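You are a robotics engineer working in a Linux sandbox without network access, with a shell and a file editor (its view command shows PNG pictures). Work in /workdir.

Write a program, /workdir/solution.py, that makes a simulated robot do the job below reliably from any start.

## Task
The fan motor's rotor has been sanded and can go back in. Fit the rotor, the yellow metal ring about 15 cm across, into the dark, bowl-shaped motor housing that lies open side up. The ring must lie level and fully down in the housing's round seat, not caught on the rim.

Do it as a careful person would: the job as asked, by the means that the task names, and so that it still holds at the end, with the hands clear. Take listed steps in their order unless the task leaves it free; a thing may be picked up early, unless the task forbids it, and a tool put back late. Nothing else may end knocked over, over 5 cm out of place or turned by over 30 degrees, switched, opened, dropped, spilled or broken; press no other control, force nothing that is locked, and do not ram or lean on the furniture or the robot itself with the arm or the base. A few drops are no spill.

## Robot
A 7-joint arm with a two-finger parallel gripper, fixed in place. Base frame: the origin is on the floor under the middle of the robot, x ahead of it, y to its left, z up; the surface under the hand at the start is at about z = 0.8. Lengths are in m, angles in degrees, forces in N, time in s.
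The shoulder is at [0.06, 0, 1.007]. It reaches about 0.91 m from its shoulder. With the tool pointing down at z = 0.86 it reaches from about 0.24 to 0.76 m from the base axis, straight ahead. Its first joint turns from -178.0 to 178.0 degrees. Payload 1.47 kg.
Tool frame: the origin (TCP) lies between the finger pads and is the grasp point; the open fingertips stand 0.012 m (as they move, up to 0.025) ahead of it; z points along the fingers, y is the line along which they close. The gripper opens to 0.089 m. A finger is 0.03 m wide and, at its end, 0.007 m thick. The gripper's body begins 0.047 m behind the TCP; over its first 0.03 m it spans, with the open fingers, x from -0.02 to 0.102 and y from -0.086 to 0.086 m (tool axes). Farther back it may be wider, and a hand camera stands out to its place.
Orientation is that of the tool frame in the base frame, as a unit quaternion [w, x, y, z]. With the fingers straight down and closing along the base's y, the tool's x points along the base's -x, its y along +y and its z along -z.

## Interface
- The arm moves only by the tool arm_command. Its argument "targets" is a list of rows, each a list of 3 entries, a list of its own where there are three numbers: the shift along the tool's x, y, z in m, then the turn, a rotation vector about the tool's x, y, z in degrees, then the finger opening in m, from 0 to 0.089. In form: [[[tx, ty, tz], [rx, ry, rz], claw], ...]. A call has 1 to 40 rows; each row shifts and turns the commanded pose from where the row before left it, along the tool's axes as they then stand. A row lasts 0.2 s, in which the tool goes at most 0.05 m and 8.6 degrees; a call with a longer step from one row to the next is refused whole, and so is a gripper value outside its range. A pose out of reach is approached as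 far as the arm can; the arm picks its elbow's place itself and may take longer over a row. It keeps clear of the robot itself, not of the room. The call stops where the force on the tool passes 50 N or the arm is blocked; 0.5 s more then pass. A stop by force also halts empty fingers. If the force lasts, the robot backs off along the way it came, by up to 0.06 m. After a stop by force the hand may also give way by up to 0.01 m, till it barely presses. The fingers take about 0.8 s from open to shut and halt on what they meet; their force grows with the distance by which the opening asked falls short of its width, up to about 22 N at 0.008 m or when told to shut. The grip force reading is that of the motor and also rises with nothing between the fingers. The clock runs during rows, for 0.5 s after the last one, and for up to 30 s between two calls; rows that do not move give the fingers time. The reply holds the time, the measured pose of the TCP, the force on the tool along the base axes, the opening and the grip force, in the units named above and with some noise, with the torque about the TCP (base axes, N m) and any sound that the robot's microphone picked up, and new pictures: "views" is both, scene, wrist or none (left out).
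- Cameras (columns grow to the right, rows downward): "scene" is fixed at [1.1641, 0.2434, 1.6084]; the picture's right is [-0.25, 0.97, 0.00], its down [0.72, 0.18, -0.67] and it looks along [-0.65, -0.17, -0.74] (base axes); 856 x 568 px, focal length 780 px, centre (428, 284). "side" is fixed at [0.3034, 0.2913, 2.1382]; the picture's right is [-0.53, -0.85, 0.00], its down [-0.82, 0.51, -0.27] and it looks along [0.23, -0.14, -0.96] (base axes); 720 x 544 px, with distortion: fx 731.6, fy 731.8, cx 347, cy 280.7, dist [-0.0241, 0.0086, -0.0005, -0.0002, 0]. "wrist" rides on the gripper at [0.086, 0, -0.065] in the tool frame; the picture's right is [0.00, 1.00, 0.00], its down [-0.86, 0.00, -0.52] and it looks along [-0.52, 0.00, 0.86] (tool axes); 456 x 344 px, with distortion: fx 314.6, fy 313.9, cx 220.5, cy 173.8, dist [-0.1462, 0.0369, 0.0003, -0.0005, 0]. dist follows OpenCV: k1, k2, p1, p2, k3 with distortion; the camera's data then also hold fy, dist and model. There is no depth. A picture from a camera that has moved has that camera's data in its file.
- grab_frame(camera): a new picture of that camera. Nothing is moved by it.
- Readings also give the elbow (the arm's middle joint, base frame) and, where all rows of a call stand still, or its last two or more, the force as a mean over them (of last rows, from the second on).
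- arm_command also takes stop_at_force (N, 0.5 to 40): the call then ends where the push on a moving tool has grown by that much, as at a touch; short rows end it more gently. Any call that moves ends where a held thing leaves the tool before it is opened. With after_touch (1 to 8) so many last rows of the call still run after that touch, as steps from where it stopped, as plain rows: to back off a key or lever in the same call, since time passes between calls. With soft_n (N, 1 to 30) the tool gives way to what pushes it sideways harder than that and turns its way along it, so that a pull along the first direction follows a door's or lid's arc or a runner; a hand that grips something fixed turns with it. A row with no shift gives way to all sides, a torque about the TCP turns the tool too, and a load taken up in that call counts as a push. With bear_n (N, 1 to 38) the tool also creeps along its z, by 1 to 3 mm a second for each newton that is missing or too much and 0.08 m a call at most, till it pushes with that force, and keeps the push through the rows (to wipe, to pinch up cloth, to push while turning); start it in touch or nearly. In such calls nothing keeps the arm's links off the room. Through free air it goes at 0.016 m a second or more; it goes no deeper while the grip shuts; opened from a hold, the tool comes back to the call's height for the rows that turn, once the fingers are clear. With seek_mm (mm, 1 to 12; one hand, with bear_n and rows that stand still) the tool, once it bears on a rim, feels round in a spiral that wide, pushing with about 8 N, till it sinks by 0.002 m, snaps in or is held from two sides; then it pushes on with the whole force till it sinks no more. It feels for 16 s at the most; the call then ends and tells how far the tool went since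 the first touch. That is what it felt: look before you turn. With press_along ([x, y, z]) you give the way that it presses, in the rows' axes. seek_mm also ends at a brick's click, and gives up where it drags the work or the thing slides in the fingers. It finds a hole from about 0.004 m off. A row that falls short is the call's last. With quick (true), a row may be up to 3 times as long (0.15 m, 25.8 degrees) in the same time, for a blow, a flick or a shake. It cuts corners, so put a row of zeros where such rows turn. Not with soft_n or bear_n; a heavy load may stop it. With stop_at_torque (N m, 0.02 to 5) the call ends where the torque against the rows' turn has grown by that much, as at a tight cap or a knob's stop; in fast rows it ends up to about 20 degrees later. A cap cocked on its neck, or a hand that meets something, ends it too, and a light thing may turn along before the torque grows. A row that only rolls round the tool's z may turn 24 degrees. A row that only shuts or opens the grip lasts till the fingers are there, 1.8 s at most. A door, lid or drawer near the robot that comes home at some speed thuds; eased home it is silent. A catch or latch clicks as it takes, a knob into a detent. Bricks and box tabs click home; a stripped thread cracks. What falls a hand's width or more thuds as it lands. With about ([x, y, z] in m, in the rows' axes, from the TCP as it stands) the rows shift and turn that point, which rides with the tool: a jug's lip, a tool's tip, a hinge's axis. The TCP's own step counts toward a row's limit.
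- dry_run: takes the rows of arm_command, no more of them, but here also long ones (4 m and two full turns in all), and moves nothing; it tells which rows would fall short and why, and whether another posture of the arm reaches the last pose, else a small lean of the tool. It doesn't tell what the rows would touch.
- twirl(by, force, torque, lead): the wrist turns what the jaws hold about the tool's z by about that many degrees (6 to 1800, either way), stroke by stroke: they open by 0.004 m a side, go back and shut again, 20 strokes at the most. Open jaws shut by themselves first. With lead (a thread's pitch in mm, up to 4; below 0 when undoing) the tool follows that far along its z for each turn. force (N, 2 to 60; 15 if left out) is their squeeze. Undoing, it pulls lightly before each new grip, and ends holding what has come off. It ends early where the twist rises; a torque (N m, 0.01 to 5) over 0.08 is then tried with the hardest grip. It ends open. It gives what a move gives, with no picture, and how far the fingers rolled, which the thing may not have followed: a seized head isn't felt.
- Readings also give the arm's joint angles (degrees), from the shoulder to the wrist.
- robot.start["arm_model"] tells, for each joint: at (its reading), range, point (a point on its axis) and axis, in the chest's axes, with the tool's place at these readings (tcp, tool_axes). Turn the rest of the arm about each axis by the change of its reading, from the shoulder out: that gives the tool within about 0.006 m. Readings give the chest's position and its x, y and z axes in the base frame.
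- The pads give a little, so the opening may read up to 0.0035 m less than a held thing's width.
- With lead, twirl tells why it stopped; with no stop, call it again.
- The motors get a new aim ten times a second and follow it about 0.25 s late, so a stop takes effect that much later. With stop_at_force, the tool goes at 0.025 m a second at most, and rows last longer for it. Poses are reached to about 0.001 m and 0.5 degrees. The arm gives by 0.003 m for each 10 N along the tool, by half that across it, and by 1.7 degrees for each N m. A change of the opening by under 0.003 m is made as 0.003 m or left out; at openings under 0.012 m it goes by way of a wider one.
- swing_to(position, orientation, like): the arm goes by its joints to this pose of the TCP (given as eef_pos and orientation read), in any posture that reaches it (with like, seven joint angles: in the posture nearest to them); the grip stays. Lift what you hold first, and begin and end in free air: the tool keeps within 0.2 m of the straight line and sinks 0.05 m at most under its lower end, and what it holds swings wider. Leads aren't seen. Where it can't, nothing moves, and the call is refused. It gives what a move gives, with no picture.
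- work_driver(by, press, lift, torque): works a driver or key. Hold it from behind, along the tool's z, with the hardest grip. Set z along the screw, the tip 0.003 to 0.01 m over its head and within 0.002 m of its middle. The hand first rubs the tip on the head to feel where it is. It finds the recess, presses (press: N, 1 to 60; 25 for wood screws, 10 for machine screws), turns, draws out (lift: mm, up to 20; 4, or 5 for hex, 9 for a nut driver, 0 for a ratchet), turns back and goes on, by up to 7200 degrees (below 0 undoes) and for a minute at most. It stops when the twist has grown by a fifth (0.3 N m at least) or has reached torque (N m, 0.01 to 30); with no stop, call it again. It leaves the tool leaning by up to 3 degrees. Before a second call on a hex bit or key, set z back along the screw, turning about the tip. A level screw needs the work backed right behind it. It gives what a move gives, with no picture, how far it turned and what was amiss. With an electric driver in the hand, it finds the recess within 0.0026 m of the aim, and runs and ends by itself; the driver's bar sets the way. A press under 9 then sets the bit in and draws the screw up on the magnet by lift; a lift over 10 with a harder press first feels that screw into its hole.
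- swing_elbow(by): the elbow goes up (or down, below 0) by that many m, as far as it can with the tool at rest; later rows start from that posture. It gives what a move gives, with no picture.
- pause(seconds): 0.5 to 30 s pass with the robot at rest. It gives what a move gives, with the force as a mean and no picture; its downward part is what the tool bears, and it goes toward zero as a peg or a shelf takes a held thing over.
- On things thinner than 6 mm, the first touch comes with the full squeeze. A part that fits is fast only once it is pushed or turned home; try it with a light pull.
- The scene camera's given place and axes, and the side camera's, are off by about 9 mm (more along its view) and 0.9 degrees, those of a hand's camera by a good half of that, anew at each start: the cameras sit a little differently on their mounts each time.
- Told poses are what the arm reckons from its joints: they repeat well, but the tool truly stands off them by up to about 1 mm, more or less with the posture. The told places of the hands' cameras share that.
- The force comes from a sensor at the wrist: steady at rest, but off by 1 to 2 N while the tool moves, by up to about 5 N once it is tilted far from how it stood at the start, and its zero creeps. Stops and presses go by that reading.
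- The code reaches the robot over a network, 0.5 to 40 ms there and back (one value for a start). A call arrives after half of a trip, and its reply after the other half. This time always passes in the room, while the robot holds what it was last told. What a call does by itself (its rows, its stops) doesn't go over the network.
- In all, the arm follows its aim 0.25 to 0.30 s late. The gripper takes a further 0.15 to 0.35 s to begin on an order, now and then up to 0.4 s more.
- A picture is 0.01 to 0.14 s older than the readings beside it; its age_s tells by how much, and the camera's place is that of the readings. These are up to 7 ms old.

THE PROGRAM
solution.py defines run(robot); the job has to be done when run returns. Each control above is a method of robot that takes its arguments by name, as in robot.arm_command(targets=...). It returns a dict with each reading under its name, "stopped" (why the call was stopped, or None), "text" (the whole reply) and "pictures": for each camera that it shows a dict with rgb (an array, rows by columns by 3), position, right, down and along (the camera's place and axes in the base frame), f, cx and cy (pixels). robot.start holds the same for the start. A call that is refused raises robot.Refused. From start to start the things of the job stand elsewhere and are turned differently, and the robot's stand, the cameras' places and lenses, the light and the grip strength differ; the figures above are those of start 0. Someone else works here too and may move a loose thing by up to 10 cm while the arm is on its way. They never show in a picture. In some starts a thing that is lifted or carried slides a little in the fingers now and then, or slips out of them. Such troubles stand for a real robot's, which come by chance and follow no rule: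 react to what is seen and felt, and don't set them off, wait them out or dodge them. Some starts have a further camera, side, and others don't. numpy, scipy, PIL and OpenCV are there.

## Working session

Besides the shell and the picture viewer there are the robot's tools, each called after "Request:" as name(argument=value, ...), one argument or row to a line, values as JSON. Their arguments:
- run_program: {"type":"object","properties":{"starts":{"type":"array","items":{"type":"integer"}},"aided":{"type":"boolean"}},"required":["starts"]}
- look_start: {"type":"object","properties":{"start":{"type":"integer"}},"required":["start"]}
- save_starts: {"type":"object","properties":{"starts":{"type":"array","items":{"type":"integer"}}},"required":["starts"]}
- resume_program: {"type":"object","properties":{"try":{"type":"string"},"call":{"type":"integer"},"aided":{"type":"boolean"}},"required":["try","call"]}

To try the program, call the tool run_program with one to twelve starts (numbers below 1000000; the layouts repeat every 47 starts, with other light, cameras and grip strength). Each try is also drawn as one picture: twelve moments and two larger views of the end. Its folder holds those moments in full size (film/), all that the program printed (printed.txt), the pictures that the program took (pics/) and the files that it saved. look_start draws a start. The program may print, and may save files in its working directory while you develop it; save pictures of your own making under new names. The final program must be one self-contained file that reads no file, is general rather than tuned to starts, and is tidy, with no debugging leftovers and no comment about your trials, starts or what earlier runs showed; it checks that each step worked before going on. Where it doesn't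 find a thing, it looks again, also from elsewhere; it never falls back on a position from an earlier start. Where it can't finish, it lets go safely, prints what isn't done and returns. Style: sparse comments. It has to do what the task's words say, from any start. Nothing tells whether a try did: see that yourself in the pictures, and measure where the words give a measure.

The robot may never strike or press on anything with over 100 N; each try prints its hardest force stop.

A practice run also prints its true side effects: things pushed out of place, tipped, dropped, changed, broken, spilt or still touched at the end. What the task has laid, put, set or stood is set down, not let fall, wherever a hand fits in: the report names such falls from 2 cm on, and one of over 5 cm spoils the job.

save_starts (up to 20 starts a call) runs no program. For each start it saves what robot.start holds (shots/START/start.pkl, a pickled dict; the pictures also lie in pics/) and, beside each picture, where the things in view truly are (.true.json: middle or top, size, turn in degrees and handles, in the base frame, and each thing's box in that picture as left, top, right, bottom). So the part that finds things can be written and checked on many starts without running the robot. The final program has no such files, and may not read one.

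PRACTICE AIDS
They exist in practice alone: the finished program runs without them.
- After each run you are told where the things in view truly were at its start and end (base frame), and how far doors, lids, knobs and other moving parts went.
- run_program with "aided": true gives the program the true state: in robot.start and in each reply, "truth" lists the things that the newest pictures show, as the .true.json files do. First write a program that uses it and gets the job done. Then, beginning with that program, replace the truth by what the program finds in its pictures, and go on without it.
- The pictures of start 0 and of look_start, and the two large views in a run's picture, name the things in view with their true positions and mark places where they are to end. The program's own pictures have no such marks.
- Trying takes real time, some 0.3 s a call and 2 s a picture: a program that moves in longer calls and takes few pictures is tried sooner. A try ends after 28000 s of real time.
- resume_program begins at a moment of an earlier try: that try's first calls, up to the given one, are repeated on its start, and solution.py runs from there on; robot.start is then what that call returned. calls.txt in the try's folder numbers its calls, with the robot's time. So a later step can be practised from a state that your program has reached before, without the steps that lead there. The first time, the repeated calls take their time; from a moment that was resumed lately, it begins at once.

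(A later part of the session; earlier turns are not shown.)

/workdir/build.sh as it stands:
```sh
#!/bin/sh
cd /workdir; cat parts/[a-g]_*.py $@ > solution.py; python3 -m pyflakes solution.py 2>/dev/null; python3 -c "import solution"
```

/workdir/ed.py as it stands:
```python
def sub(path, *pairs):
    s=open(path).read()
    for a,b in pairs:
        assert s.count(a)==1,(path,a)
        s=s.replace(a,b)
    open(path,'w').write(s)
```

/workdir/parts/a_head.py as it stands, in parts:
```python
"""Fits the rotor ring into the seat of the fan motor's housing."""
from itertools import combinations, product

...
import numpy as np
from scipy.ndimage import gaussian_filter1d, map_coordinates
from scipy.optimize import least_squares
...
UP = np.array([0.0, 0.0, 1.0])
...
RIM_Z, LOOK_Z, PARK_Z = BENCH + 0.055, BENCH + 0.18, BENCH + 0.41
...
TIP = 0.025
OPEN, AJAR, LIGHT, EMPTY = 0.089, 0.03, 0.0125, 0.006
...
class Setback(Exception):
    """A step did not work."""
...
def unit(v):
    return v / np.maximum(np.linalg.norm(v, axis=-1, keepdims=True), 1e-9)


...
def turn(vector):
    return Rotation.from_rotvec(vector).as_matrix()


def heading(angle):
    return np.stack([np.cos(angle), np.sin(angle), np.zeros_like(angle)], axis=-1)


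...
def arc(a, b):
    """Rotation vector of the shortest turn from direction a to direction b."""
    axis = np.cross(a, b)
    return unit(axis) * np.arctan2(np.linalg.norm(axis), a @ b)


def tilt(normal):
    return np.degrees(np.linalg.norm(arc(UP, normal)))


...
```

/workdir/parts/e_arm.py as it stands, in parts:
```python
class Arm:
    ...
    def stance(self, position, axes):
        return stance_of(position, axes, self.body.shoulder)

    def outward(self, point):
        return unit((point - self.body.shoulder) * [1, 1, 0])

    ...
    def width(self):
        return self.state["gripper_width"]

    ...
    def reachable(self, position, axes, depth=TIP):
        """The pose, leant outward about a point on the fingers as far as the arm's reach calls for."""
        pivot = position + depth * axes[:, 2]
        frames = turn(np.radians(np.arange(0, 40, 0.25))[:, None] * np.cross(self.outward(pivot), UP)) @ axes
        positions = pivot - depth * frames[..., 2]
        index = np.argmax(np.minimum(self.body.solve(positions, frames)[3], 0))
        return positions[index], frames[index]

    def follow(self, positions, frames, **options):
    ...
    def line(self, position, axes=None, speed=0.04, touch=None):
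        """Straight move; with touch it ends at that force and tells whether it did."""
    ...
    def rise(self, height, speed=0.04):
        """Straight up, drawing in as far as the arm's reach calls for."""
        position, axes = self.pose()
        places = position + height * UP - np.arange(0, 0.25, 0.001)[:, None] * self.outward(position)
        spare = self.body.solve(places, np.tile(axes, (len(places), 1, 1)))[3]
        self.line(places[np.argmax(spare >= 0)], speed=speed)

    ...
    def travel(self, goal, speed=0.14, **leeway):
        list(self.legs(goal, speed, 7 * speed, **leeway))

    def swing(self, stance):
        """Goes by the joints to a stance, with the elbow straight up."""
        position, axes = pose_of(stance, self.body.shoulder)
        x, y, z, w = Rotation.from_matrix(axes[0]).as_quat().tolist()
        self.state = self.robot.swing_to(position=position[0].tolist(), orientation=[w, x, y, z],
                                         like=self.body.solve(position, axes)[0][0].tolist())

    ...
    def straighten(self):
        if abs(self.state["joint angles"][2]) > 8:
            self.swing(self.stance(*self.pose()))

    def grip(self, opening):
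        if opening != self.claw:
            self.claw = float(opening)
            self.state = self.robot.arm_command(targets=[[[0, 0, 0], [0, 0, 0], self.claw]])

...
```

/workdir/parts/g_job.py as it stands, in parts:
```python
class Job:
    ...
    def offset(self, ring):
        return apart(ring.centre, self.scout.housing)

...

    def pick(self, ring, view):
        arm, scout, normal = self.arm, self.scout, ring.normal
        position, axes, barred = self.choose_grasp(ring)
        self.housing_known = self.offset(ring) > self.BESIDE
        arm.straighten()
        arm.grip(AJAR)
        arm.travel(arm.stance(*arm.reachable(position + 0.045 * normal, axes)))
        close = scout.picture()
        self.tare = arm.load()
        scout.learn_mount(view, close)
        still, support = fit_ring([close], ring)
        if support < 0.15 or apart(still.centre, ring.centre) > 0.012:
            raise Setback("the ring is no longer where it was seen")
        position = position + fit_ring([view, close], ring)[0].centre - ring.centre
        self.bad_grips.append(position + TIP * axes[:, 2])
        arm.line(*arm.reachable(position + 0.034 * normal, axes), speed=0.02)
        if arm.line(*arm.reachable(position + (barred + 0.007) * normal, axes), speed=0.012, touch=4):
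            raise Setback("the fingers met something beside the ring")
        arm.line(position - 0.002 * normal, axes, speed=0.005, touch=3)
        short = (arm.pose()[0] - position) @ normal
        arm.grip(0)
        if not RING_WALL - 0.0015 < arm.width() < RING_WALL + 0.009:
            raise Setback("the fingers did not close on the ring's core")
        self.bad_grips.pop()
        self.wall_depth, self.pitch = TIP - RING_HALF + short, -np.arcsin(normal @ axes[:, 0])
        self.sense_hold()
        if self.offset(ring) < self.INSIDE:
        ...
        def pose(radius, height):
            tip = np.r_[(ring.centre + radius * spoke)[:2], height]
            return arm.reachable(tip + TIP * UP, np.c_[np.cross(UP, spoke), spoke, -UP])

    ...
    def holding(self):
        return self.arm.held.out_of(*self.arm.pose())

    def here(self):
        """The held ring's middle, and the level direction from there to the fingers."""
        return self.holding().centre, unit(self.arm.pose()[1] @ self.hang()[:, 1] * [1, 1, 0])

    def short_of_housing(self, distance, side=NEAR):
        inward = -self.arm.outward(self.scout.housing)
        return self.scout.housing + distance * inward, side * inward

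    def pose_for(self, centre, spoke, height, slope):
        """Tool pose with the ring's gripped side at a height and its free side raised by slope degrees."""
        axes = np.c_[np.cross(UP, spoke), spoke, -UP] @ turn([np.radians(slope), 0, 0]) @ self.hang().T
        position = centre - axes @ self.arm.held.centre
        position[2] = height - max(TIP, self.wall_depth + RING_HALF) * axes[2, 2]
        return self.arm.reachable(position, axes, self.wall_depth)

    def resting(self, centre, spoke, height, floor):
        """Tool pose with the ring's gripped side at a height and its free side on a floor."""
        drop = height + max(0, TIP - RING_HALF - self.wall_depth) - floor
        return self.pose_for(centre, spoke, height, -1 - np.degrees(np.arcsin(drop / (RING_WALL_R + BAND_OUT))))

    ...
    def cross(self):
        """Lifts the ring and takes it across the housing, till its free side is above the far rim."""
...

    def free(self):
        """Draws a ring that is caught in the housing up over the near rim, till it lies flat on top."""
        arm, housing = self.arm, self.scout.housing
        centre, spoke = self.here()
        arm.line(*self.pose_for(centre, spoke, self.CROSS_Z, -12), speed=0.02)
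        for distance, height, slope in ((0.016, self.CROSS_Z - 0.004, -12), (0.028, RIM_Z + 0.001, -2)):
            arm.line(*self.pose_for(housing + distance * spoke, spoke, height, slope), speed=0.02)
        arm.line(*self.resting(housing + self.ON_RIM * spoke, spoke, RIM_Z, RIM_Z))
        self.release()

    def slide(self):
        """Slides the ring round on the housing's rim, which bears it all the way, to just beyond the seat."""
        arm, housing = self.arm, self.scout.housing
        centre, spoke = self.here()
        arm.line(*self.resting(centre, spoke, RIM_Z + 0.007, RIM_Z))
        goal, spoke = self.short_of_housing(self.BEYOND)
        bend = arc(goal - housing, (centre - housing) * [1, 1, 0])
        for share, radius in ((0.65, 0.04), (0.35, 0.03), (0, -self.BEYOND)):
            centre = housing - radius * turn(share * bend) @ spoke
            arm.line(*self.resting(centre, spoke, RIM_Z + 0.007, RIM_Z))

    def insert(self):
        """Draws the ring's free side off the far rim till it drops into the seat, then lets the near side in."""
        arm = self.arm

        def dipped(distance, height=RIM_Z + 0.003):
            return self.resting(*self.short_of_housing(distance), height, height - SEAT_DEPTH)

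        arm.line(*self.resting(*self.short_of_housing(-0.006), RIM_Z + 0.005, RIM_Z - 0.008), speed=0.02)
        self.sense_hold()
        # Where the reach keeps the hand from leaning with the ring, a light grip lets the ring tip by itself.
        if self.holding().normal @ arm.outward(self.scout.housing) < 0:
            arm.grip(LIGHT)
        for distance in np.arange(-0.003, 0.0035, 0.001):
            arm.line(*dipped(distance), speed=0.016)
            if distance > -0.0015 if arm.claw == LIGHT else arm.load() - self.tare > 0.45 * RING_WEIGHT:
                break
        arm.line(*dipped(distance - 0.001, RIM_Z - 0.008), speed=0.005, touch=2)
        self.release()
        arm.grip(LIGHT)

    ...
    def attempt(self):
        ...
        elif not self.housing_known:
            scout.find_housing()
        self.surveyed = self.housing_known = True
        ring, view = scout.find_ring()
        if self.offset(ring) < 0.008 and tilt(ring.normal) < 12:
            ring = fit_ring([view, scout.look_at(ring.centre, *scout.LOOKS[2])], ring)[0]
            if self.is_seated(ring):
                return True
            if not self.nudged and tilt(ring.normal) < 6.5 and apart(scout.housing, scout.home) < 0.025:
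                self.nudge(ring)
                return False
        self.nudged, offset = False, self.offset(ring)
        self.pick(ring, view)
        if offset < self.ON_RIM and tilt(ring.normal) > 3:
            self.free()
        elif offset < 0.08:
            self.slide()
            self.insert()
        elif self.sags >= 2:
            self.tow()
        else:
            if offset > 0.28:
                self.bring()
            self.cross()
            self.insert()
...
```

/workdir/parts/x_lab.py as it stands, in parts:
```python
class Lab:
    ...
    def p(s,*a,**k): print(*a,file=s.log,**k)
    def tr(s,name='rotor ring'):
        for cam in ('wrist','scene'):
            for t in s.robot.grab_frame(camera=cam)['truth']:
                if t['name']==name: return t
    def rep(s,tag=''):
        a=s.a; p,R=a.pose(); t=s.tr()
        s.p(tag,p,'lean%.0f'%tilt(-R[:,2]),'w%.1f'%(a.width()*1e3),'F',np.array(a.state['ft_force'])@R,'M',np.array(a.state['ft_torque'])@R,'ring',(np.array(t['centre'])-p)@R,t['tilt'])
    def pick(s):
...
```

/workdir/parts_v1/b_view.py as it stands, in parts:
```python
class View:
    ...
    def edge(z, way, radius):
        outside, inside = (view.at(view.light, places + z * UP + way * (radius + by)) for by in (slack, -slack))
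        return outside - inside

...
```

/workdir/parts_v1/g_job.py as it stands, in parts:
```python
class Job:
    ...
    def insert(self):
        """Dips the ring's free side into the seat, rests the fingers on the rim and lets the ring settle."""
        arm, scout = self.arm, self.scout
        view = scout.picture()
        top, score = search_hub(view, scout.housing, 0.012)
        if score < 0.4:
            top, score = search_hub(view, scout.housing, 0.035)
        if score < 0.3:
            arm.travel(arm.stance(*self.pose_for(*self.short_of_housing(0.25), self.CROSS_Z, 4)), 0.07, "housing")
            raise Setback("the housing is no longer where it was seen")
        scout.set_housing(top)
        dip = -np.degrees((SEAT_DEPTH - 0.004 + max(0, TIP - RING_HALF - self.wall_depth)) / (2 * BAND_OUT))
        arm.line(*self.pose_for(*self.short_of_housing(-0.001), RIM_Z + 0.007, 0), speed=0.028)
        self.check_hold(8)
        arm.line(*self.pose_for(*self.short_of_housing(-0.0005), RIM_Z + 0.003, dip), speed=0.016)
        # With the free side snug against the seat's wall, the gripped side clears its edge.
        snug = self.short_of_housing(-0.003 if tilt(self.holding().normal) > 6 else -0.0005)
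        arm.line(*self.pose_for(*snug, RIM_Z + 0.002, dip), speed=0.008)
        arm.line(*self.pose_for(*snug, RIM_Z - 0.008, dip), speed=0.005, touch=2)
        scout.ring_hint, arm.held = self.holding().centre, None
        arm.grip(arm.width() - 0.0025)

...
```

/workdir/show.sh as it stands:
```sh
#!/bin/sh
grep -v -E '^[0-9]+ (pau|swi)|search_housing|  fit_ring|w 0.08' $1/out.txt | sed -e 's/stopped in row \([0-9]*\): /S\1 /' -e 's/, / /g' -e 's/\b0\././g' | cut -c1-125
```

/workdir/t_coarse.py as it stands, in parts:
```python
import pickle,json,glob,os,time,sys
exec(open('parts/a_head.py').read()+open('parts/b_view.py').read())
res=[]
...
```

```bash
cd /workdir && python3 - <<'E'
s=open('parts/g_job.py').read()
i=s.index('    def free(self)'); k=s.index('    def insert(self)')
new='''    def free(self):
        """Draws a ring that is caught in the housing up onto the near rim and, given a deep grip, tips it flat."""
        arm, housing = self.arm, self.scout.housing
        centre, spoke = self.here()
        deep = self.wall_depth < TIP - 0.006
        distance, height, slope = (self.INSIDE, RIM_Z + 0.036, -24) if deep else (0.014, self.CROSS_Z, -16)
        arm.line(*self.pose_for(centre, spoke, height, slope), speed=0.025)
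        arm.line(*self.pose_for(housing + distance * spoke, spoke, height, slope), speed=0.008, touch=2)
        if deep and self.offset(self.holding()) > 0.024:
            arm.line(*self.resting(housing + (self.INSIDE + 0.005) * spoke, spoke, RIM_Z + 0.002, RIM_Z))
            arm.line(*self.resting(housing + self.ON_RIM * spoke, spoke, RIM_Z + 0.001, RIM_Z), speed=0.015, touch=3)
        else:
            arm.line(*self.pose_for(*self.here(), RIM_Z, -16), speed=0.012, touch=3)
        self.release()

    def slide(self):
        """Slides the ring round on the housing's rim, which bears it all the way, to just beyond the seat."""
        arm, housing = self.arm, self.scout.housing
        goal, spoke = self.short_of_housing(self.BEYOND)
        bend = arc(goal - housing, (self.here()[0] - housing) * [1, 1, 0])
        for share, radius in ((0.8, 0.05), (0.55, 0.05), (0.3, 0.045), (0, -self.BEYOND)):
            arm.line(*self.pose_for(housing - radius * turn(share * bend) @ spoke, spoke, RIM_Z + 0.001, 0))

'''
open('parts/g_job.py','w').write(s[:i]+new+s[k:])
from ed import sub
sub('parts/g_job.py',
('    def pick(self, ring, view):','    def pick(self, ring, view, spare=-0.002):'),
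('(barred + 0.007) * normal','(max(barred, spare) + 0.007) * normal'),
('arm.line(position - 0.002 * normal, axes','arm.line(position + spare * normal, axes'),
('''        self.pick(ring, view)
        if offset < self.ON_RIM and tilt(ring.normal) > 3:
            self.free()
        elif offset < 0.08:
''','''        on_rim = offset < 0.08 and tilt(ring.normal) < 3
        self.pick(ring, view, 0.004 if on_rim else -0.002)
        if offset < self.ON_RIM and not on_rim:
            self.free()
        elif on_rim:
'''),
('tilt(ring.normal) < 6.5','tilt(ring.normal) < 7.5'),
('dipped(distance - 0.001, RIM_Z - 0.008)','dipped(distance - (0.003 if arm.claw == LIGHT else 0.0015), RIM_Z - 0.008)'),
('''        arm.line(*dipped(distance - (0.003 if arm.claw == LIGHT else 0.0015), RIM_Z - 0.008), speed=0.005, touch=2)
''','''        # With the free side snug against the seat's wall, the gripped side clears its edge.
        distance -= 0.003 if arm.claw == LIGHT else 0.0015
        arm.line(*dipped(distance), speed=0.008)
        arm.line(*dipped(distance, RIM_Z - 0.008), speed=0.005, touch=2)
'''))
sub('parts/e_arm.py',('''            self.swing(self.stance(*self.pose()))
''','''            with suppress(self.robot.Refused):
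                self.swing(self.stance(*self.pose()))
'''))
sub('parts/a_head.py',('from itertools','from contextlib import suppress\nfrom itertools'),('gaussian_filter1d, ',''))
E
cat > parts/x_loop.py <<'E'


def _run(robot):
    job = Job(robot); arm = job.arm; job.sags = SAGS
    log = open('log.txt', 'w', buffering=1); steps = []
    rng = np.random.default_rng(SEED + int(abs(robot.start['eef_pos'][0]) * 1e4))
    def note(f):
        def g(*a): steps.append(f[0]); return f[1](*a)
        return g
    for n in ('bring', 'cross', 'tow', 'free', 'slide', 'insert', 'nudge'): setattr(job, n, note((n, getattr(job, n))))
    release = job.release; left = [DROPS]
    def maybe():
        if steps[-1] == 'insert':
            steps.append('[%s]' % truth()[:-18])
            if left[0]:
                left[0] -= 1; steps.append('DROP')
                c, s = job.short_of_housing(0); d = rng.uniform(0.004, 0.02 if SAGS == 0 else 0.007) * heading(rng.uniform(0, 6.3))
                arm.line(*job.pose_for(c, s, job.CROSS_Z, 0)); arm.line(*job.pose_for(c + d, s, job.CROSS_Z, 0), touch=1.5, speed=0.01)
                release(); arm.grip(0.026); raise Setback('')
        release()
    job.release = maybe
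    def truth():
        T = {t['name']: t for t in robot.grab_frame(camera='wrist')['truth']}
        r, h = T.get('rotor ring'), T.get('dark motor housing')
        if r and h:
            d = np.array(r['centre']) - h['centre']; o = arm.outward(np.array(h['centre']))
            return 'e %.0f l %.0f z %.0f t %d | H %.0f %.0f y%3.0f' % (1e3 * d @ o, 1e3 * d @ np.cross(UP, o), r['centre'][2] * 1e3 - 840, r['tilt'], *(np.abs(h['centre']) * 1e3)[:2], h['yaw']) + ' '
        return ''
    for _ in range(ROUNDS):
        for step in (job.attempt, job.let_go):
            try:
                if step(): print('SEATED', truth(), file=log); return
            except (Setback, robot.Refused) as e: steps.append('!' + str(e)[4:26]); print('Setback', e)
        print(*steps, '=>', truth(), file=log); steps.clear()
SAGS, DROPS, ROUNDS, SEED = 2, 3, 20, 0
E
./build.sh parts/x_trace.py parts/x_loop.py
```

```text
(no output)
```

Request:
run_program(
  starts=[112,110,261],
  aided=true,
)

```text
start 112: the program ran to its end; ended at 798 s after 551 calls; force stops 0; side effects: none; picture: runs/030_start112/film.png
truly, at the start (base frame, m): rotor ring middle [0.787, -0.049, 0.815], turned 90.0 degrees; rotor seat of the housing top [0.576, 0.338, 0.828], turned 90.0 degrees; steel pipe stand middle [0.576, 0.025, 0.953], turned 90.0 degrees; old dusting brush middle [0.58, -0.205, 0.806], turned 52.0 degrees; black taped joint middle [0.665, 0.097, 0.809], turned 75.0 degrees; white wire curl middle [0.681, 0.104, 0.804], turned 90.0 degrees; red combination pliers middle [0.693, 0.116, 0.81], turned -58.0 degrees; knotted cable stub middle [0.568, -0.265, 0.804], turned 90.0 degrees; tangled white offcut middle [0.605, -0.246, 0.801], turned 90.0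 degrees; jaw of the red combination pliers middle [0.699, 0.134, 0.81], turned to -0.0 degrees (shut 0.0, open 32.0); yellow wire offcut middle [0.59, -0.262, 0.801], turned 90.0 degrees
truly, at the end (base frame, m): rotor ring middle [0.552, 0.332, 0.846], turned -90.0 degrees; rotor seat of the housing top [0.557, 0.335, 0.828], turned 82.0 degrees; dark motor housing middle [0.557, 0.335, 0.827], turned 82.0 degrees; old ball bearing middle [0.557, 0.335, 0.816], turned 82.0 degrees; red nozzle cap middle [0.726, 0.285, 0.939], turned 90.0 degrees; tan oil bottle middle [0.726, 0.285, 0.859], turned 90.0 degrees; red combination pliers middle [0.693, 0.116, 0.81], turned -58.0 degrees; jaw of the red combination pliers middle [0.699, 0.134, 0.81], turned to -0.0 degrees (shut 0.0, open 32.0); steel pipe stand middle [0.575, 0.025, 0.953], turned 90.0 degrees; black taped joint middle [0.665, 0.097, 0.809], turned 75.0 degrees; white wire curl middle [0.681, 0.104, 0.804], turned 90.0 degrees; black stator lead middle [0.845, 0.265, 0.856]; torn cardboard scrap middle [0.748, 0.094, 0.805], turned 90.0 degrees; wound stator middle [0.873, 0.283, 0.872], turned 75.0 degrees; dark grey water bottle middle [0.887, 0.385, 0.929], turned 90.0 degrees; red stator lead middle [0.891, 0.252, 0.863]
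truly, parts that move: jaw of the red combination pliers turns from 0 (shut) to 32 (open) degrees: -0 at the start, -0 to -0 on the way, -0 at the end; jaw of the old red pliers turns from 0 (shut) to 32 (open) degrees: 0 at the start, 0 to 0 on the way, 0 at the end

start 110: the program ran to its end; ended at 460 s after 294 calls; force stops 0; side effects: none; picture: runs/030_start110/film.png
truly, at the start (base frame, m): rotor ring middle [0.051, -0.787, 0.815], turned 0.0 degrees; rotor seat of the housing top [0.438, -0.576, 0.828], turned 0.0 degrees; dark motor housing middle [0.438, -0.576, 0.827], turned 0.0 degrees; old ball bearing middle [0.438, -0.576, 0.816], turned 0.0 degrees
truly, at the end (base frame, m): rotor ring middle [0.435, -0.576, 0.84], turned -149.0 degrees; rotor seat of the housing top [0.434, -0.576, 0.828], turned -2.0 degrees; red nozzle cap middle [0.385, -0.726, 0.939], turned 0.0 degrees; dark motor housing middle [0.434, -0.576, 0.827], turned -2.0 degrees; tan oil bottle middle [0.385, -0.726, 0.859], turned 0.0 degrees; steel pipe stand middle [0.125, -0.575, 0.953], turned 0.0 degrees; old ball bearing middle [0.434, -0.576, 0.816], turned -2.0 degrees; red combination pliers middle [0.216, -0.693, 0.81], turned -148.0 degrees; jaw of the red combination pliers middle [0.234, -0.699, 0.81], turned to -0.0 degrees (shut 0.0, open 32.0); black taped joint middle [0.197, -0.665, 0.809], turned -15.0 degrees; white wire curl middle [0.204, -0.681, 0.804], turned 0.0 degrees; blue bottle cap middle [0.485, -0.887, 1.052], turned 0.0 degrees; black stator lead middle [0.365, -0.845, 0.856]; torn cardboard scrap middle [0.194, -0.748, 0.805], turned 0.0 degrees; dark grey water bottle middle [0.485, -0.887, 0.929],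 turned 0.0 degrees; wound stator middle [0.383, -0.873, 0.872], turned -15.0 degrees
truly, parts that move: jaw of the red combination pliers turns from 0 (shut) to 32 (open) degrees: -0 at the start, -0 to -0 on the way, -0 at the end; jaw of the old red pliers turns from 0 (shut) to 32 (open) degrees: 0 at the start, 0 to 0 on the way, 0 at the end

start 261: the program ran to its end; ended at 374 s after 243 calls; force stops 0; side effects: none; picture: runs/030_start261/film.png
truly, at the start (base frame, m): rotor ring middle [0.201, -0.787, 0.815], turned 0.0 degrees; rotor seat of the housing top [0.588, -0.576, 0.828], turned 0.0 degrees; steel pipe stand middle [0.275, -0.576, 0.953], turned 0.0 degrees; old dusting brush middle [0.045, -0.58, 0.806], turned -38.0 degrees; knotted cable stub middle [-0.015, -0.568, 0.804], turned 0.0 degrees; tangled white offcut middle [0.004, -0.605, 0.801], turned 0.0 degrees; capacitor lead middle [-0.018, -0.61, 0.806]; capacitor lead middle [-0.015, -0.617, 0.805]; old silver capacitor middle [-0.061, -0.619, 0.813], turned -69.0 degrees; torn foil wrapper middle [0.058, -0.716, 0.813], its own corners [[0.046, -0.757, 0.82], [0.097, -0.733, 0.806], [0.07, -0.676, 0.804], [0.019, -0.7, 0.816]], 100% lying open; black taped joint middle [0.347, -0.665, 0.809], turned -15.0 degrees; thin green wire middle [-0.154, -0.599, 0.801]
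truly, at the end (base frame, m): rotor ring middle [0.576, -0.573, 0.84], turned -168.0 degrees; rotor seat of the housing top [0.578, -0.574, 0.828], turned -4.0 degrees; red nozzle cap middle [0.535, -0.726, 0.939], turned 0.0 degrees; steel pipe stand middle [0.275, -0.576, 0.953], turned 0.0 degrees; tan oil bottle middle [0.535, -0.726, 0.859], turned 0.0 degrees; dark motor housing middle [0.578, -0.574, 0.827], turned -4.0 degrees; old ball bearing middle [0.578, -0.574, 0.816], turned -4.0 degrees; red combination pliers middle [0.366, -0.693, 0.81], turned -148.0 degrees; jaw of the red combination pliers middle [0.384, -0.699, 0.81], turned to -0.0 degrees (shut 0.0, open 32.0); black taped joint middle [0.347, -0.665, 0.809], turned -15.0 degrees; white wire curl middle [0.354, -0.681, 0.804], turned 0.0 degrees; black stator lead middle [0.515, -0.845, 0.856]; blue bottle cap middle [0.635, -0.887, 1.052], turned 0.0 degrees; torn cardboard scrap middle [0.344, -0.748, 0.805], turned 0.0 degrees; wound stator middle [0.533, -0.873, 0.872], turned -14.0 degrees; red stator lead middle [0.502, -0.891, 0.863]
truly, parts that move: jaw of the red combination pliers turns from 0 (shut) to 32 (open) degrees: -0 at the start, -0 to -0 on the way, -0 at the end; jaw of the old red pliers turns from 0 (shut) to 32 (open) degrees: 0 at the start, 0 to 0 on the way, 0 at the end
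```

```bash
cd /workdir && tail -n 22 runs/030*/log.txt
```

```text
==> runs/030_start110/log.txt <==
tow !ring slipped out of th => 
tow => e -55 l -1 z 27 t 0 | H 438 577 y  0 
slide insert [e 2 l -1 z 12 t 10] DROP ! => e -11 l -1 z 8 t 17 | H 440 580 y  0 
free => e -53 l -0 z 27 t 0 | H 438 578 y  0 
slide insert [e 3 l -2 z 16 t 12] DROP ! => e -13 l -2 z 9 t 21 | H 439 580 y  0 
free => e -11 l -1 z 8 t 17 | H 436 576 y -1 
free => e -54 l -1 z 27 t 0 | H 434 575 y -1 
slide insert [e 5 l -1 z 20 t 7] DROP ! => e -9 l -0 z 7 t 13 | H 434 576 y -2 
free => e -50 l 0 z 27 t 0 | H 433 575 y -2 
slide insert [e 2 l -0 z 20 t 9] => e 1 l 1 z 0 t 0 | H 434 576 y -2 
SEATED e 1 l 1 z 0 t 0 | H 434 576 y -2 

==> runs/030_start112/log.txt <==
tow => e -54 l 1 z 27 t 0 | H 577 338 y 90 
slide insert [e 3 l 1 z 16 t 14] DROP ! => e -10 l 1 z 8 t 18 | H 578 340 y 89 
free => e -15 l 0 z 10 t 25 | H 576 340 y 89 
free => e -54 l 2 z 27 t 0 | H 576 339 y 89 
slide insert [e 2 l -0 z 15 t 13] DROP ! => e -9 l -3 z 8 t 14 | H 579 341 y 89 
free => e -49 l -17 z 27 t 0 | H 578 340 y 90 
slide insert [e 6 l 1 z 21 t 8] DROP ! => e -6 l 0 z 6 t 9 | H 579 342 y 90 
free => e -6 l -1 z 7 t 9 | H 575 341 y 90 
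free => e -6 l -1 z 7 t 9 | H 568 336 y 90 
free => e -6 l 0 z 7 t 9 | H 560 335 y 89 
free => e -6 l 0 z 7 t 9 | H 566 333 y 89 
free => e -5 l -0 z 7 t 9 | H 551 327 y 88 
free => e -6 l 0 z 7 t 9 | H 562 335 y 86 
free => e -6 l 0 z 7 t 9 | H 565 333 y 86 
free => e -5 l 1 z 7 t 9 | H 558 336 y 84 
free => e -6 l 0 z 7 t 9 | H 558 336 y 83 
free => e -5 l 1 z 7 t 9 | H 576 337 y 82 
free => e -5 l 1 z 7 t 9 | H 575 338 y 84 
free => e -5 l 1 z 7 t 9 | H 562 335 y 84 
free => e -6 l 0 z 6 t 9 | H 557 335 y 82 

==> runs/030_start261/log.txt <==
tow => e -58 l 0 z 27 t 0 | H 588 577 y  0 
slide insert [e -2 l 1 z 14 t 15] DROP ! => e -14 l -1 z 10 t 23 | H 590 581 y -1 
free => e -40 l 1 z 28 t 17 | H 584 575 y -2 
free => e -57 l -1 z 27 t 0 | H 584 575 y -2 
slide insert [e -1 l -1 z 15 t 13] DROP ! => e -11 l -2 z 9 t 19 | H 585 578 y -3 
free => e -50 l 2 z 27 t 0 | H 580 575 y -4 
slide insert [e 5 l -0 z 19 t 1] DROP ! => e -1 l 3 z 7 t 6 | H 580 575 y -5 
nudge => e -2 l -1 z 0 t 0 | H 578 574 y -4 
SEATED e -2 l -1 z 0 t 0 | H 578 574 y -4 
```

```bash
cd /workdir && ./show.sh runs/030_start112 | awk '/> free/{n++} n>=4 && n<=6' | sed -n '/> pick/,/> let_go/p;/> free/,/> let_go/p' | uniq | grep -v -E 'pic |let_go' | cut -c1-92 | head -34; echo; ./show.sh runs/030_start261 | sed -n '/> insert/,/> let_go/p;/search_hub/p' | grep -v pic| cut -c1-88 | tail -n +3 | head -50
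```

```text
> free ()
230 arm 359.5 [.525 .3012 .8949] F [-.1 .0 -7.0] T [-.18 .15 -.01] w .0147 J3 4 
231 arm 361.1 [.523 .2992 .897] F [-1.5 -.7 -5.2] T [-.22 .17 .0] w .0152 J3 4 S5 the force 
232 arm 362.4 [.5233 .3001 .8893] F [-2.4 -.9 -3.1] T [-.07 -.03 .04] w .0147 J3 4 
> pick (Ring([.5694 .3381 .8456] t9.3) . -.002)
   choose_grasp ([.5185 .2975 .8694] lean9.3 .008) .1s
248 arm 380.9 [.5794 .2535 1.0689] F [.1 -.2 -.2] T [.04 .04 .02] w .0301 J3 10 
249 arm 384.3 [.5239 .3023 .9142] F [.0 .1 .2] T [-.02 .02 .0] w .0301 J3 7 
252 arm 386.8 [.5225 .3009 .9018] F [-.2 .0 .1] T [-.01 .01 .01] w .0301 J3 7 
253 arm 389.0 [.521 .2994 .8834] F [-.1 .1 .3] T [-.02 .01 .01] w .0301 J3 6 
254 arm 391.7 [.5199 .2984 .8763] F [-.1 -.2 .6] T [.0 .07 .0] w .0301 J3 6 S11 the force on
255 arm 392.9 [.5198 .2979 .8779] F [-1.3 -1.2 3.8] T [-.06 .07 -.02] w .0147 J3 6 
> free ()
256 arm 394.4 [.5217 .3007 .8942] F [.2 .6 -7.3] T [-.14 .17 .02] w .0147 J3 6 
257 arm 396.2 [.517 .295 .8994] F [-.1 .1 -6.9] T [-.11 .14 .03] w .0152 J3 6 
258 arm 397.9 [.5156 .2947 .8903] F [-1.6 -.8 -3.7] T [-.03 -.03 .02] w .0147 J3 6 S6 the fo
> pick (Ring([.5624 .3331 .8454] t9.0) . -.002)
   choose_grasp ([.5114 .2926 .8689] lean9.0 .008) .1s
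274 arm 416.4 [.5734 .2484 1.0693] F [.2 -.5 -.2] T [.09 .05 .02] w .0296 J3 11 
275 arm 419.8 [.5177 .2976 .9133] F [.1 .2 .2] T [-.04 .04 .01] w .0296 J3 9 
278 arm 422.4 [.5151 .2953 .9017] F [-.1 .3 .0] T [-.05 .02 .01] w .0296 J3 9 
279 arm 424.6 [.5133 .2945 .8834] F [.2 .0 .5] T [.0 .05 .0] w .0296 J3 8 
280 arm 427.2 [.5132 .2941 .8765] F [-.3 -.3 .7] T [.01 .02 .01] w .0296 J3 8 S10 the force 
281 arm 428.5 [.5127 .2936 .8781] F [-.9 -.1 2.8] T [-.12 .06 -.23] w .0147 J3 8 
> free ()
282 arm 430.1 [.5154 .2956 .8977] F [-1.7 -.4 -5.6] T [-.11 .13 .07] w .0152 J3 8 
283 arm 431.5 [.5122 .2932 .8974] F [-1.4 -1.0 -5.0] T [-.13 .18 .01] w .0152 J3 8 S4 the fo
284 arm 432.9 [.5132 .2942 .8931] F [.7 1.0 -6.8] T [-.09 .02 .01] w .0147 J3 8 S4 the force
> pick (Ring([.5549 .3326 .8456] t9.1) . -.002)
   choose_grasp ([.5043 .2917 .8692] lean9.1 .008) .1s
300 arm 451.0 [.5661 .2475 1.069] F [.0 -.6 -.3] T [.11 .01 .01] w .0301 J3 13 
301 arm 454.4 [.5096 .296 .9131] F [.1 -.2 .2] T [.02 .03 -.01] w .0301 J3 11 
304 arm 456.9 [.5087 .2949 .9024] F [-.2 .2 .2] T [-.04 .0 .0] w .0301 J3 11 
305 arm 459.0 [.5054 .2931 .8836] F [-.2 -.2 .6] T [.02 .0 .0] w .0301 J3 11 

   search_hub ([ .5857 -.5786  .855 ] .506) .3s
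> insert ()
65 arm 132.6 [.5432 -.5328 .8901] F [-.3 -.4 -6.3] T [.35 .27 -.03] w .0148 J3 -5 
66 arm 133.9 [.545 -.5335 .8912] F [-.2 -.4 -3.8] T [.13 .14 .01] w .018 J3 -5 
67 arm 134.9 [.5431 -.5316 .8881] F [.7 -.4 -3.6] T [.04 .04 .07] w .018 J3 -5 
68 arm 135.9 [.5409 -.5296 .8877] F [.1 -.2 -4.2] T [.12 .08 .0] w .018 J3 -5 
69 arm 136.9 [.5412 -.53 .8875] F [-.1 -.7 -4.1] T [.06 .09 -.06] w .018 J3 -5 
70 arm 137.8 [.543 -.5314 .8882] F [-2.1 2.4 -3.0] T [.16 .12 .02] w .018 J3 -5 
71 arm 138.9 [.5436 -.5316 .8884] F [-.8 .1 -3.8] T [.13 .14 .0] w .018 J3 -5 S3 the for
73 arm 139.9 [.5398 -.5273 .896] F [.5 1.0 -4.6] T [.2 .19 .1] w .0192 J3 -5 
74 arm 141.2 [.5374 -.5274 .8969] F [.4 .9 -4.1] T [.22 .21 .07] w .0196 J3 -5 S3 the fo
75 arm 143.2 [.5367 -.5273 .8953] F [-.2 -.2 -.1] T [.03 -.02 .01] w .026 J3 -5 
! insert 
Setback 
> let_go ()
   search_hub ([ .5878 -.5826  .855 ] .653) .3s
   search_hub ([ .5815 -.5768  .855 ] .609) .3s
   search_hub ([ .5817 -.5767  .855 ] .536) .3s
> insert ()
145 arm 243.4 [.5405 -.5302 .8889] F [.2 -.3 -5.9] T [.32 .31 .01] w .0148 J3 -6 
146 arm 244.7 [.5412 -.5309 .8897] F [.1 -.7 -4.1] T [.14 .1 -.02] w .0172 J3 -6 
147 arm 245.7 [.5391 -.5289 .8866] F [.5 -.4 -4.3] T [.16 .1 .03] w .0176 J3 -6 
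148 arm 246.7 [.5385 -.53 .8864] F [.5 -.8 -3.8] T [.05 .06 -.02] w .0176 J3 -6 
149 arm 247.6 [.5377 -.5274 .8867] F [.4 -.7 -3.5] T [.02 .1 -.02] w .0176 J3 -6 
150 arm 248.6 [.5384 -.5295 .8858] F [-.4 .8 -3.8] T [.16 .17 .05] w .0176 J3 -7 
151 arm 249.6 [.5385 -.5294 .8871] F [-.1 .6 -3.6] T [.14 .12 .05] w .0176 J3 -7 S2 the 
153 arm 250.6 [.5365 -.5251 .8951] F [1.2 .8 -4.2] T [.2 .17 .12] w .0192 J3 -6 
154 arm 251.7 [.5348 -.5249 .8956] F [1.0 1.4 -4.3] T [.23 .19 .12] w .0192 J3 -7 S3 the
155 arm 253.0 [.535 -.5265 .8959] F [.2 -.3 .0] T [.03 .04 -.01] w .026 J3 -7 
! insert 
Setback 
> let_go ()
   search_hub ([ .5829 -.5799  .855 ] .654) .2s
   search_hub ([ .5776 -.5761  .855 ] .560) .3s
> insert ()
202 arm 321.0 [.5363 -.5298 .89] F [.2 -.1 -5.4] T [.29 .29 .01] w .0148 J3 -9 
203 arm 321.9 [.5351 -.5288 .8862] F [.3 .0 -5.9] T [.28 .32 .01] w .0148 J3 -9 
204 arm 322.9 [.5359 -.5297 .8865] F [.2 -.5 -5.5] T [.31 .28 .0] w .0148 J3 -9 
205 arm 325.7 [.5362 -.53 .8753] F [.2 -.4 -5.4] T [.32 .29 .0] w .0148 J3 -9 
207 arm 326.9 [.5315 -.5255 .8955] F [.5 -.7 -5.6] T [.34 .33 .01] w .0148 J3 -9 
208 arm 328.3 [.5373 -.5278 .8959] F [-.1 -.3 -6.0] T [.32 .27 -.01] w .0148 J3 -9 
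209 arm 329.8 [.5394 -.5288 .8962] F [.0 -.1 .1] T [-.01 .0 .01] w .0256 J3 -9 
! insert 
Setback 
> let_go ()
   search_hub ([ .5778 -.5763  .855 ] .645) .3s
   search_hub ([ .5756 -.5751  .855 ] .649) .2s
```

```bash
cd /workdir && cat > parts/x_push.py <<'E'

def run(robot):
    L=Lab(robot,[.575,.341],[.576,.025]); j,a=L.j,L.a
    def rep(t):
        h=L.tr('dark motor housing'); r=L.tr(); d=(np.array(r['centre'])-h['centre'])*1e3; p,R=a.pose()
        L.p(t,p*1e3,'F',np.array(a.state['ft_force'])@np.c_[-inw,right,UP],'e %.1f r %.1f'%(-d@inw,d@right),r['centre'][2],r['tilt'],h['centre'],h['tilt'])
    H,inw=j.short_of_housing(0); right=np.cross(UP,inw); rep('start')
    C=np.array(L.tr()['centre']); spoke=unit((C-L.tr('dark motor housing')['centre'])*[1,1,0])
    ax=np.c_[np.cross(UP,spoke),spoke,-UP]; top=C+0.0655*spoke+0.0225*UP
    a.line(top+(TIP+0.012)*UP,ax); a.grip(0)
    a.line(top+(TIP-0.012)*UP,ax,speed=0.01,touch=3); rep('touch'); p=a.pose()[0]
    for k in range(5):
        a.line(a.pose()[0]-0.008*UP,ax,speed=0.005,touch=5); rep('press')
        if a.state['ft_force'][2]>24: break
    a.line(a.pose()[0]-0.004*spoke,ax,speed=0.005); rep('shove')
    a.line(a.pose()[0]-0.004*spoke,ax,speed=0.005); rep('shove')
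    a.rise(0.02); rep('up')
E
./build.sh parts/x_lab.py parts/x_push.py
```

```text
(no output)
```

Request:
resume_program(
  try="030_start112",
  call=251,
  aided=true,
)

```text
start 112: the program ran to its end; ended at 403 s after 33 calls; force stops 0; side effects: none; picture: runs/031_start112/film.png
truly, at the start (base frame, m): rotor ring middle [0.787, -0.049, 0.815], turned 90.0 degrees; rotor seat of the housing top [0.576, 0.338, 0.828], turned 90.0 degrees; steel pipe stand middle [0.576, 0.025, 0.953], turned 90.0 degrees; old dusting brush middle [0.58, -0.205, 0.806], turned 52.0 degrees; black taped joint middle [0.665, 0.097, 0.809], turned 75.0 degrees; white wire curl middle [0.681, 0.104, 0.804], turned 90.0 degrees; red combination pliers middle [0.693, 0.116, 0.81], turned -58.0 degrees; knotted cable stub middle [0.568, -0.265, 0.804], turned 90.0 degrees; tangled white offcut middle [0.605, -0.246, 0.801], turned 90.0 degrees; jaw of the red combination pliers middle [0.699, 0.134, 0.81], turned to -0.0 degrees (shut 0.0, open 32.0); yellow wire offcut middle [0.59, -0.262, 0.801], turned 90.0 degrees
truly, at the end (base frame, m): rotor ring middle [0.57, 0.338, 0.846], turned -83.0 degrees; rotor seat of the housing top [0.575, 0.341, 0.828], turned 90.0 degrees; dark motor housing middle [0.575, 0.341, 0.827], turned 90.0 degrees; old ball bearing middle [0.575, 0.341, 0.816], turned 90.0 degrees; red nozzle cap middle [0.726, 0.285, 0.939], turned 90.0 degrees; tan oil bottle middle [0.726, 0.285, 0.859], turned 90.0 degrees; red combination pliers middle [0.693, 0.116, 0.81], turned -58.0 degrees; jaw of the red combination pliers middle [0.699, 0.134, 0.81], turned to -0.0 degrees (shut 0.0, open 32.0); black taped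 joint middle [0.665, 0.097, 0.809], turned 75.0 degrees; white wire curl middle [0.681, 0.104, 0.804], turned 90.0 degrees; steel pipe stand middle [0.575, 0.025, 0.953], turned 90.0 degrees; torn cardboard scrap middle [0.748, 0.094, 0.805], turned 90.0 degrees; black stator lead middle [0.845, 0.265, 0.856]; wound stator middle [0.873, 0.283, 0.872], turned 75.0 degrees; dark grey water bottle middle [0.887, 0.385, 0.929], turned 90.0 degrees; red stator lead middle [0.891, 0.252, 0.863]
truly, parts that move: jaw of the red combination pliers turns from 0 (shut) to 32 (open) degrees: -0 at the start, -0 to -0 on the way, -0 at the end; jaw of the old red pliers turns from 0 (shut) to 32 (open) degrees: 0 at the start, 0 to 0 on the way, 0 at the end
```

```bash
cd /workdir && cat runs/031*/log.txt
```

```text
start [524.1 302.5 914.2] F [-0.083 -0.055 -0.1  ] e -6.4 r 0.6 0.847 9 [0.575, 0.341, 0.827] 0
touch [519.1 295.8 893.5] F [-0.471  0.168  0.6  ] e -6.4 r 0.6 0.847 9 [0.575, 0.341, 0.827] 0
press [519.  296.  893.4] F [-0.527 -0.109  0.5  ] e -5.8 r -0.3 0.847 9 [0.575, 0.341, 0.827] 0
press [519.1 296.1 893.3] F [-0.083 -0.055  0.5  ] e -5.8 r -0.3 0.846 9 [0.575, 0.341, 0.827] 0
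press [518.7 295.6 893.2] F [-0.554  0.113  0.5  ] e -5.8 r -0.3 0.846 9 [0.575, 0.341, 0.827] 0
press [518.9 295.8 893.3] F [-0.222 -0.027  0.7  ] e -5.8 r -0.3 0.846 9 [0.575, 0.341, 0.827] 0
press [519.  295.8 893.2] F [0.  0.  0.4] e -5.8 r -0.3 0.846 9 [0.575, 0.341, 0.827] 0
shove [522.2 298.5 893.2] F [ 0.112  0.194 -0.1  ] e -5.8 r -0.3 0.846 9 [0.575, 0.341, 0.827] 0
shove [525.2 300.4 893.3] F [-0.139  0.028  0.   ] e -5.8 r -0.3 0.846 9 [0.575, 0.341, 0.827] 0
up [525.2 300.9 913.6] F [-0.083 -0.055  0.   ] e -5.8 r -0.3 0.846 9 [0.575, 0.341, 0.827] 0
```

```bash
cd /workdir && python3 - <<'E'
from ed import sub
sub('parts/x_push.py',("a.line(a.pose()[0]-0.008*UP,ax,speed=0.005,touch=5); rep('press')","a.follow([a.pose()[0]]*5,[ax]*5,bear_n=6*k+6); rep('press')"),
("a.line(a.pose()[0]-0.004*spoke,ax,speed=0.005); rep('shove')\n    a.line(a.pose()[0]-0.004*spoke,ax,speed=0.005); rep('shove')","a.follow([a.pose()[0]-0.001*i*spoke for i in range(7)],[ax]*7,bear_n=20); rep('shove')"))
E
./build.sh parts/x_lab.py parts/x_push.py
```

```text
(no output)
```

Request:
resume_program(
  try="030_start112",
  call=251,
  aided=true,
)

```text
start 112: the program ran to its end; ended at 400 s after 27 calls; force stops 0; side effects: none; picture: runs/032_start112/film.png
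truly, at the start (base frame, m): rotor ring middle [0.787, -0.049, 0.815], turned 90.0 degrees; rotor seat of the housing top [0.576, 0.338, 0.828], turned 90.0 degrees; steel pipe stand middle [0.576, 0.025, 0.953], turned 90.0 degrees; old dusting brush middle [0.58, -0.205, 0.806], turned 52.0 degrees; black taped joint middle [0.665, 0.097, 0.809], turned 75.0 degrees; white wire curl middle [0.681, 0.104, 0.804], turned 90.0 degrees; red combination pliers middle [0.693, 0.116, 0.81], turned -58.0 degrees; knotted cable stub middle [0.568, -0.265, 0.804], turned 90.0 degrees; tangled white offcut middle [0.605, -0.246, 0.801], turned 90.0 degrees; jaw of the red combination pliers middle [0.699, 0.134, 0.81], turned to -0.0 degrees (shut 0.0, open 32.0); yellow wire offcut middle [0.59, -0.262, 0.801], turned 90.0 degrees
truly, at the end (base frame, m): rotor ring middle [0.57, 0.338, 0.846], turned -83.0 degrees; rotor seat of the housing top [0.575, 0.341, 0.828], turned 90.0 degrees; dark motor housing middle [0.575, 0.341, 0.827], turned 90.0 degrees; old ball bearing middle [0.575, 0.341, 0.816], turned 90.0 degrees; red nozzle cap middle [0.726, 0.285, 0.939], turned 90.0 degrees; tan oil bottle middle [0.726, 0.285, 0.859], turned 90.0 degrees; red combination pliers middle [0.693, 0.116, 0.81], turned -58.0 degrees; jaw of the red combination pliers middle [0.699, 0.134, 0.81], turned to -0.0 degrees (shut 0.0, open 32.0); black taped joint middle [0.665, 0.097, 0.809], turned 75.0 degrees; white wire curl middle [0.681, 0.104, 0.804], turned 90.0 degrees; steel pipe stand middle [0.575, 0.025, 0.953], turned 90.0 degrees; torn cardboard scrap middle [0.748, 0.094, 0.805], turned 90.0 degrees; black stator lead middle [0.845, 0.265, 0.856]; wound stator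 middle [0.873, 0.283, 0.872], turned 75.0 degrees; brown wire offcut middle [0.774, 0.046, 0.804], turned 90.0 degrees; red stator lead middle [0.891, 0.252, 0.863]
truly, parts that move: jaw of the red combination pliers turns from 0 (shut) to 32 (open) degrees: -0 at the start, -0 to -0 on the way, -0 at the end
```

```bash
cd /workdir && cat runs/032*/log.txt
```

```text
start [524.  302.6 914.1] F [-0.083 -0.055 -0.1  ] e -6.4 r 0.6 0.847 9 [0.575, 0.341, 0.827] 0
touch [518.4 296.3 893.4] F [-0.693  0.141  0.7  ] e -6.4 r 0.6 0.847 9 [0.575, 0.341, 0.827] 0
press [518.7 296.5 893.3] F [-2.94   0.093  6.3  ] e -5.8 r -0.3 0.846 9 [0.575, 0.341, 0.827] 0
press [519.5 297.1 892.7] F [-4.576  0.21  12.   ] e -5.8 r -0.3 0.846 9 [0.575, 0.341, 0.827] 0
press [519.8 297.5 892.6] F [-5.77  -0.341 17.8  ] e -5.8 r -0.3 0.846 9 [0.575, 0.341, 0.827] 0
press [520.4 297.6 892.6] F [-7.873  1.025 24.1  ] e -5.8 r -0.3 0.846 9 [0.575, 0.341, 0.827] 0
shove [523.9 299.8 892.3] F [-7.958  0.609 19.8  ] e -5.8 r -0.3 0.846 9 [0.575, 0.341, 0.827] 0
up [523.5 300.3 899.5] F [ 0.001  0.361 -0.3  ] e -5.8 r -0.3 0.846 9 [0.575, 0.341, 0.827] 0
```

```bash
cd /workdir && python3 - <<'E'
s=open('parts/x_push.py').read()
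s=s[:s.index('    ax=np.c_')]+'''    spoke=-spoke; ax=np.c_[np.cross(UP,spoke),spoke,-UP]; top=H+0.076*spoke+TIP*UP
    a.grip(0.065); a.travel(a.stance(*a.reachable(top+0.04*UP,ax)))
    a.line(*a.reachable(top-0.02*UP,ax),speed=0.015,touch=3); rep('down')
    a.grip(0.0125); rep('pinch'); L.p(a.width(),a.state['finger_force'])
    a.grip(0.065); rep('open')
    a.rise(0.04); rep('up')
'''
open('parts/x_push.py','w').write(s)
E
./build.sh parts/x_lab.py parts/x_push.py
```

```text
(no output)
```

Request:
resume_program(
  try="030_start112",
  call=251,
  aided=true,
)

```text
start 112: the program ran to its end; ended at 409 s after 19 calls; force stops 0; side effects: none; picture: runs/033_start112/film.png
truly, at the start (base frame, m): rotor ring middle [0.787, -0.049, 0.815], turned 90.0 degrees; rotor seat of the housing top [0.576, 0.338, 0.828], turned 90.0 degrees; steel pipe stand middle [0.576, 0.025, 0.953], turned 90.0 degrees; old dusting brush middle [0.58, -0.205, 0.806], turned 52.0 degrees; black taped joint middle [0.665, 0.097, 0.809], turned 75.0 degrees; white wire curl middle [0.681, 0.104, 0.804], turned 90.0 degrees; red combination pliers middle [0.693, 0.116, 0.81], turned -58.0 degrees; knotted cable stub middle [0.568, -0.265, 0.804], turned 90.0 degrees; tangled white offcut middle [0.605, -0.246, 0.801], turned 90.0 degrees; jaw of the red combination pliers middle [0.699, 0.134, 0.81], turned to -0.0 degrees (shut 0.0, open 32.0); yellow wire offcut middle [0.59, -0.262, 0.801], turned 90.0 degrees
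truly, at the end (base frame, m): rotor ring middle [0.57, 0.338, 0.847], turned -83.0 degrees; rotor seat of the housing top [0.575, 0.341, 0.828], turned 90.0 degrees; dark motor housing middle [0.575, 0.341, 0.827], turned 90.0 degrees; old ball bearing middle [0.575, 0.341, 0.816], turned 90.0 degrees; red nozzle cap middle [0.726, 0.285, 0.939], turned 90.0 degrees; tan oil bottle middle [0.726, 0.285, 0.859], turned 90.0 degrees; white terminal link middle [0.831, 0.376, 0.801], turned 65.0 degrees; black stator lead middle [0.845, 0.265, 0.856]; grey vent grille middle [0.813, 0.538, 0.815], turned 90.0 degrees; dark grey water bottle middle [0.887, 0.385, 0.929], turned 90.0 degrees; wound stator middle [0.873, 0.283, 0.872], turned 75.0 degrees; jaw of the red combination pliers middle [0.699, 0.134, 0.81], turned to -0.0 degrees (shut 0.0, open 32.0); red combination pliers middle [0.693, 0.116, 0.81], turned -58.0 degrees; red stator lead middle [0.891, 0.252, 0.863]; blue bottle cap middle [0.887, 0.385, 1.052], turned 90.0 degrees; white wire curl middle [0.681, 0.104, 0.804], turned 90.0 degrees
truly, parts that move: jaw of the red combination pliers turns from 0 (shut) to 32 (open) degrees: -0 at the start, -0 to -0 on the way, -0 at the end
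```

```bash
cd /workdir && cat runs/033*/log.txt
```

```text
start [524.  302.6 914.1] F [-0.083 -0.055 -0.1  ] e -6.4 r 0.6 0.847 9 [0.575, 0.341, 0.827] 0
down [633.7 387.8 859.8] F [ 0.166 -0.25   0.3  ] e -6.4 r 0.6 0.847 9 [0.575, 0.341, 0.827] 0
pinch [633.5 387.9 860. ] F [ 1.802 -0.367  0.9  ] e -5.8 r -0.3 0.847 9 [0.575, 0.341, 0.827] 0
0.0448 21.2
open [633.5 387.8 859.9] F [ 0.112  0.194 -0.1  ] e -5.8 r -0.3 0.847 9 [0.575, 0.341, 0.827] 0
up [634.1 387.6 899. ] F [0.  0.  0.1] e -5.8 r -0.3 0.847 9 [0.575, 0.341, 0.827] 0
```

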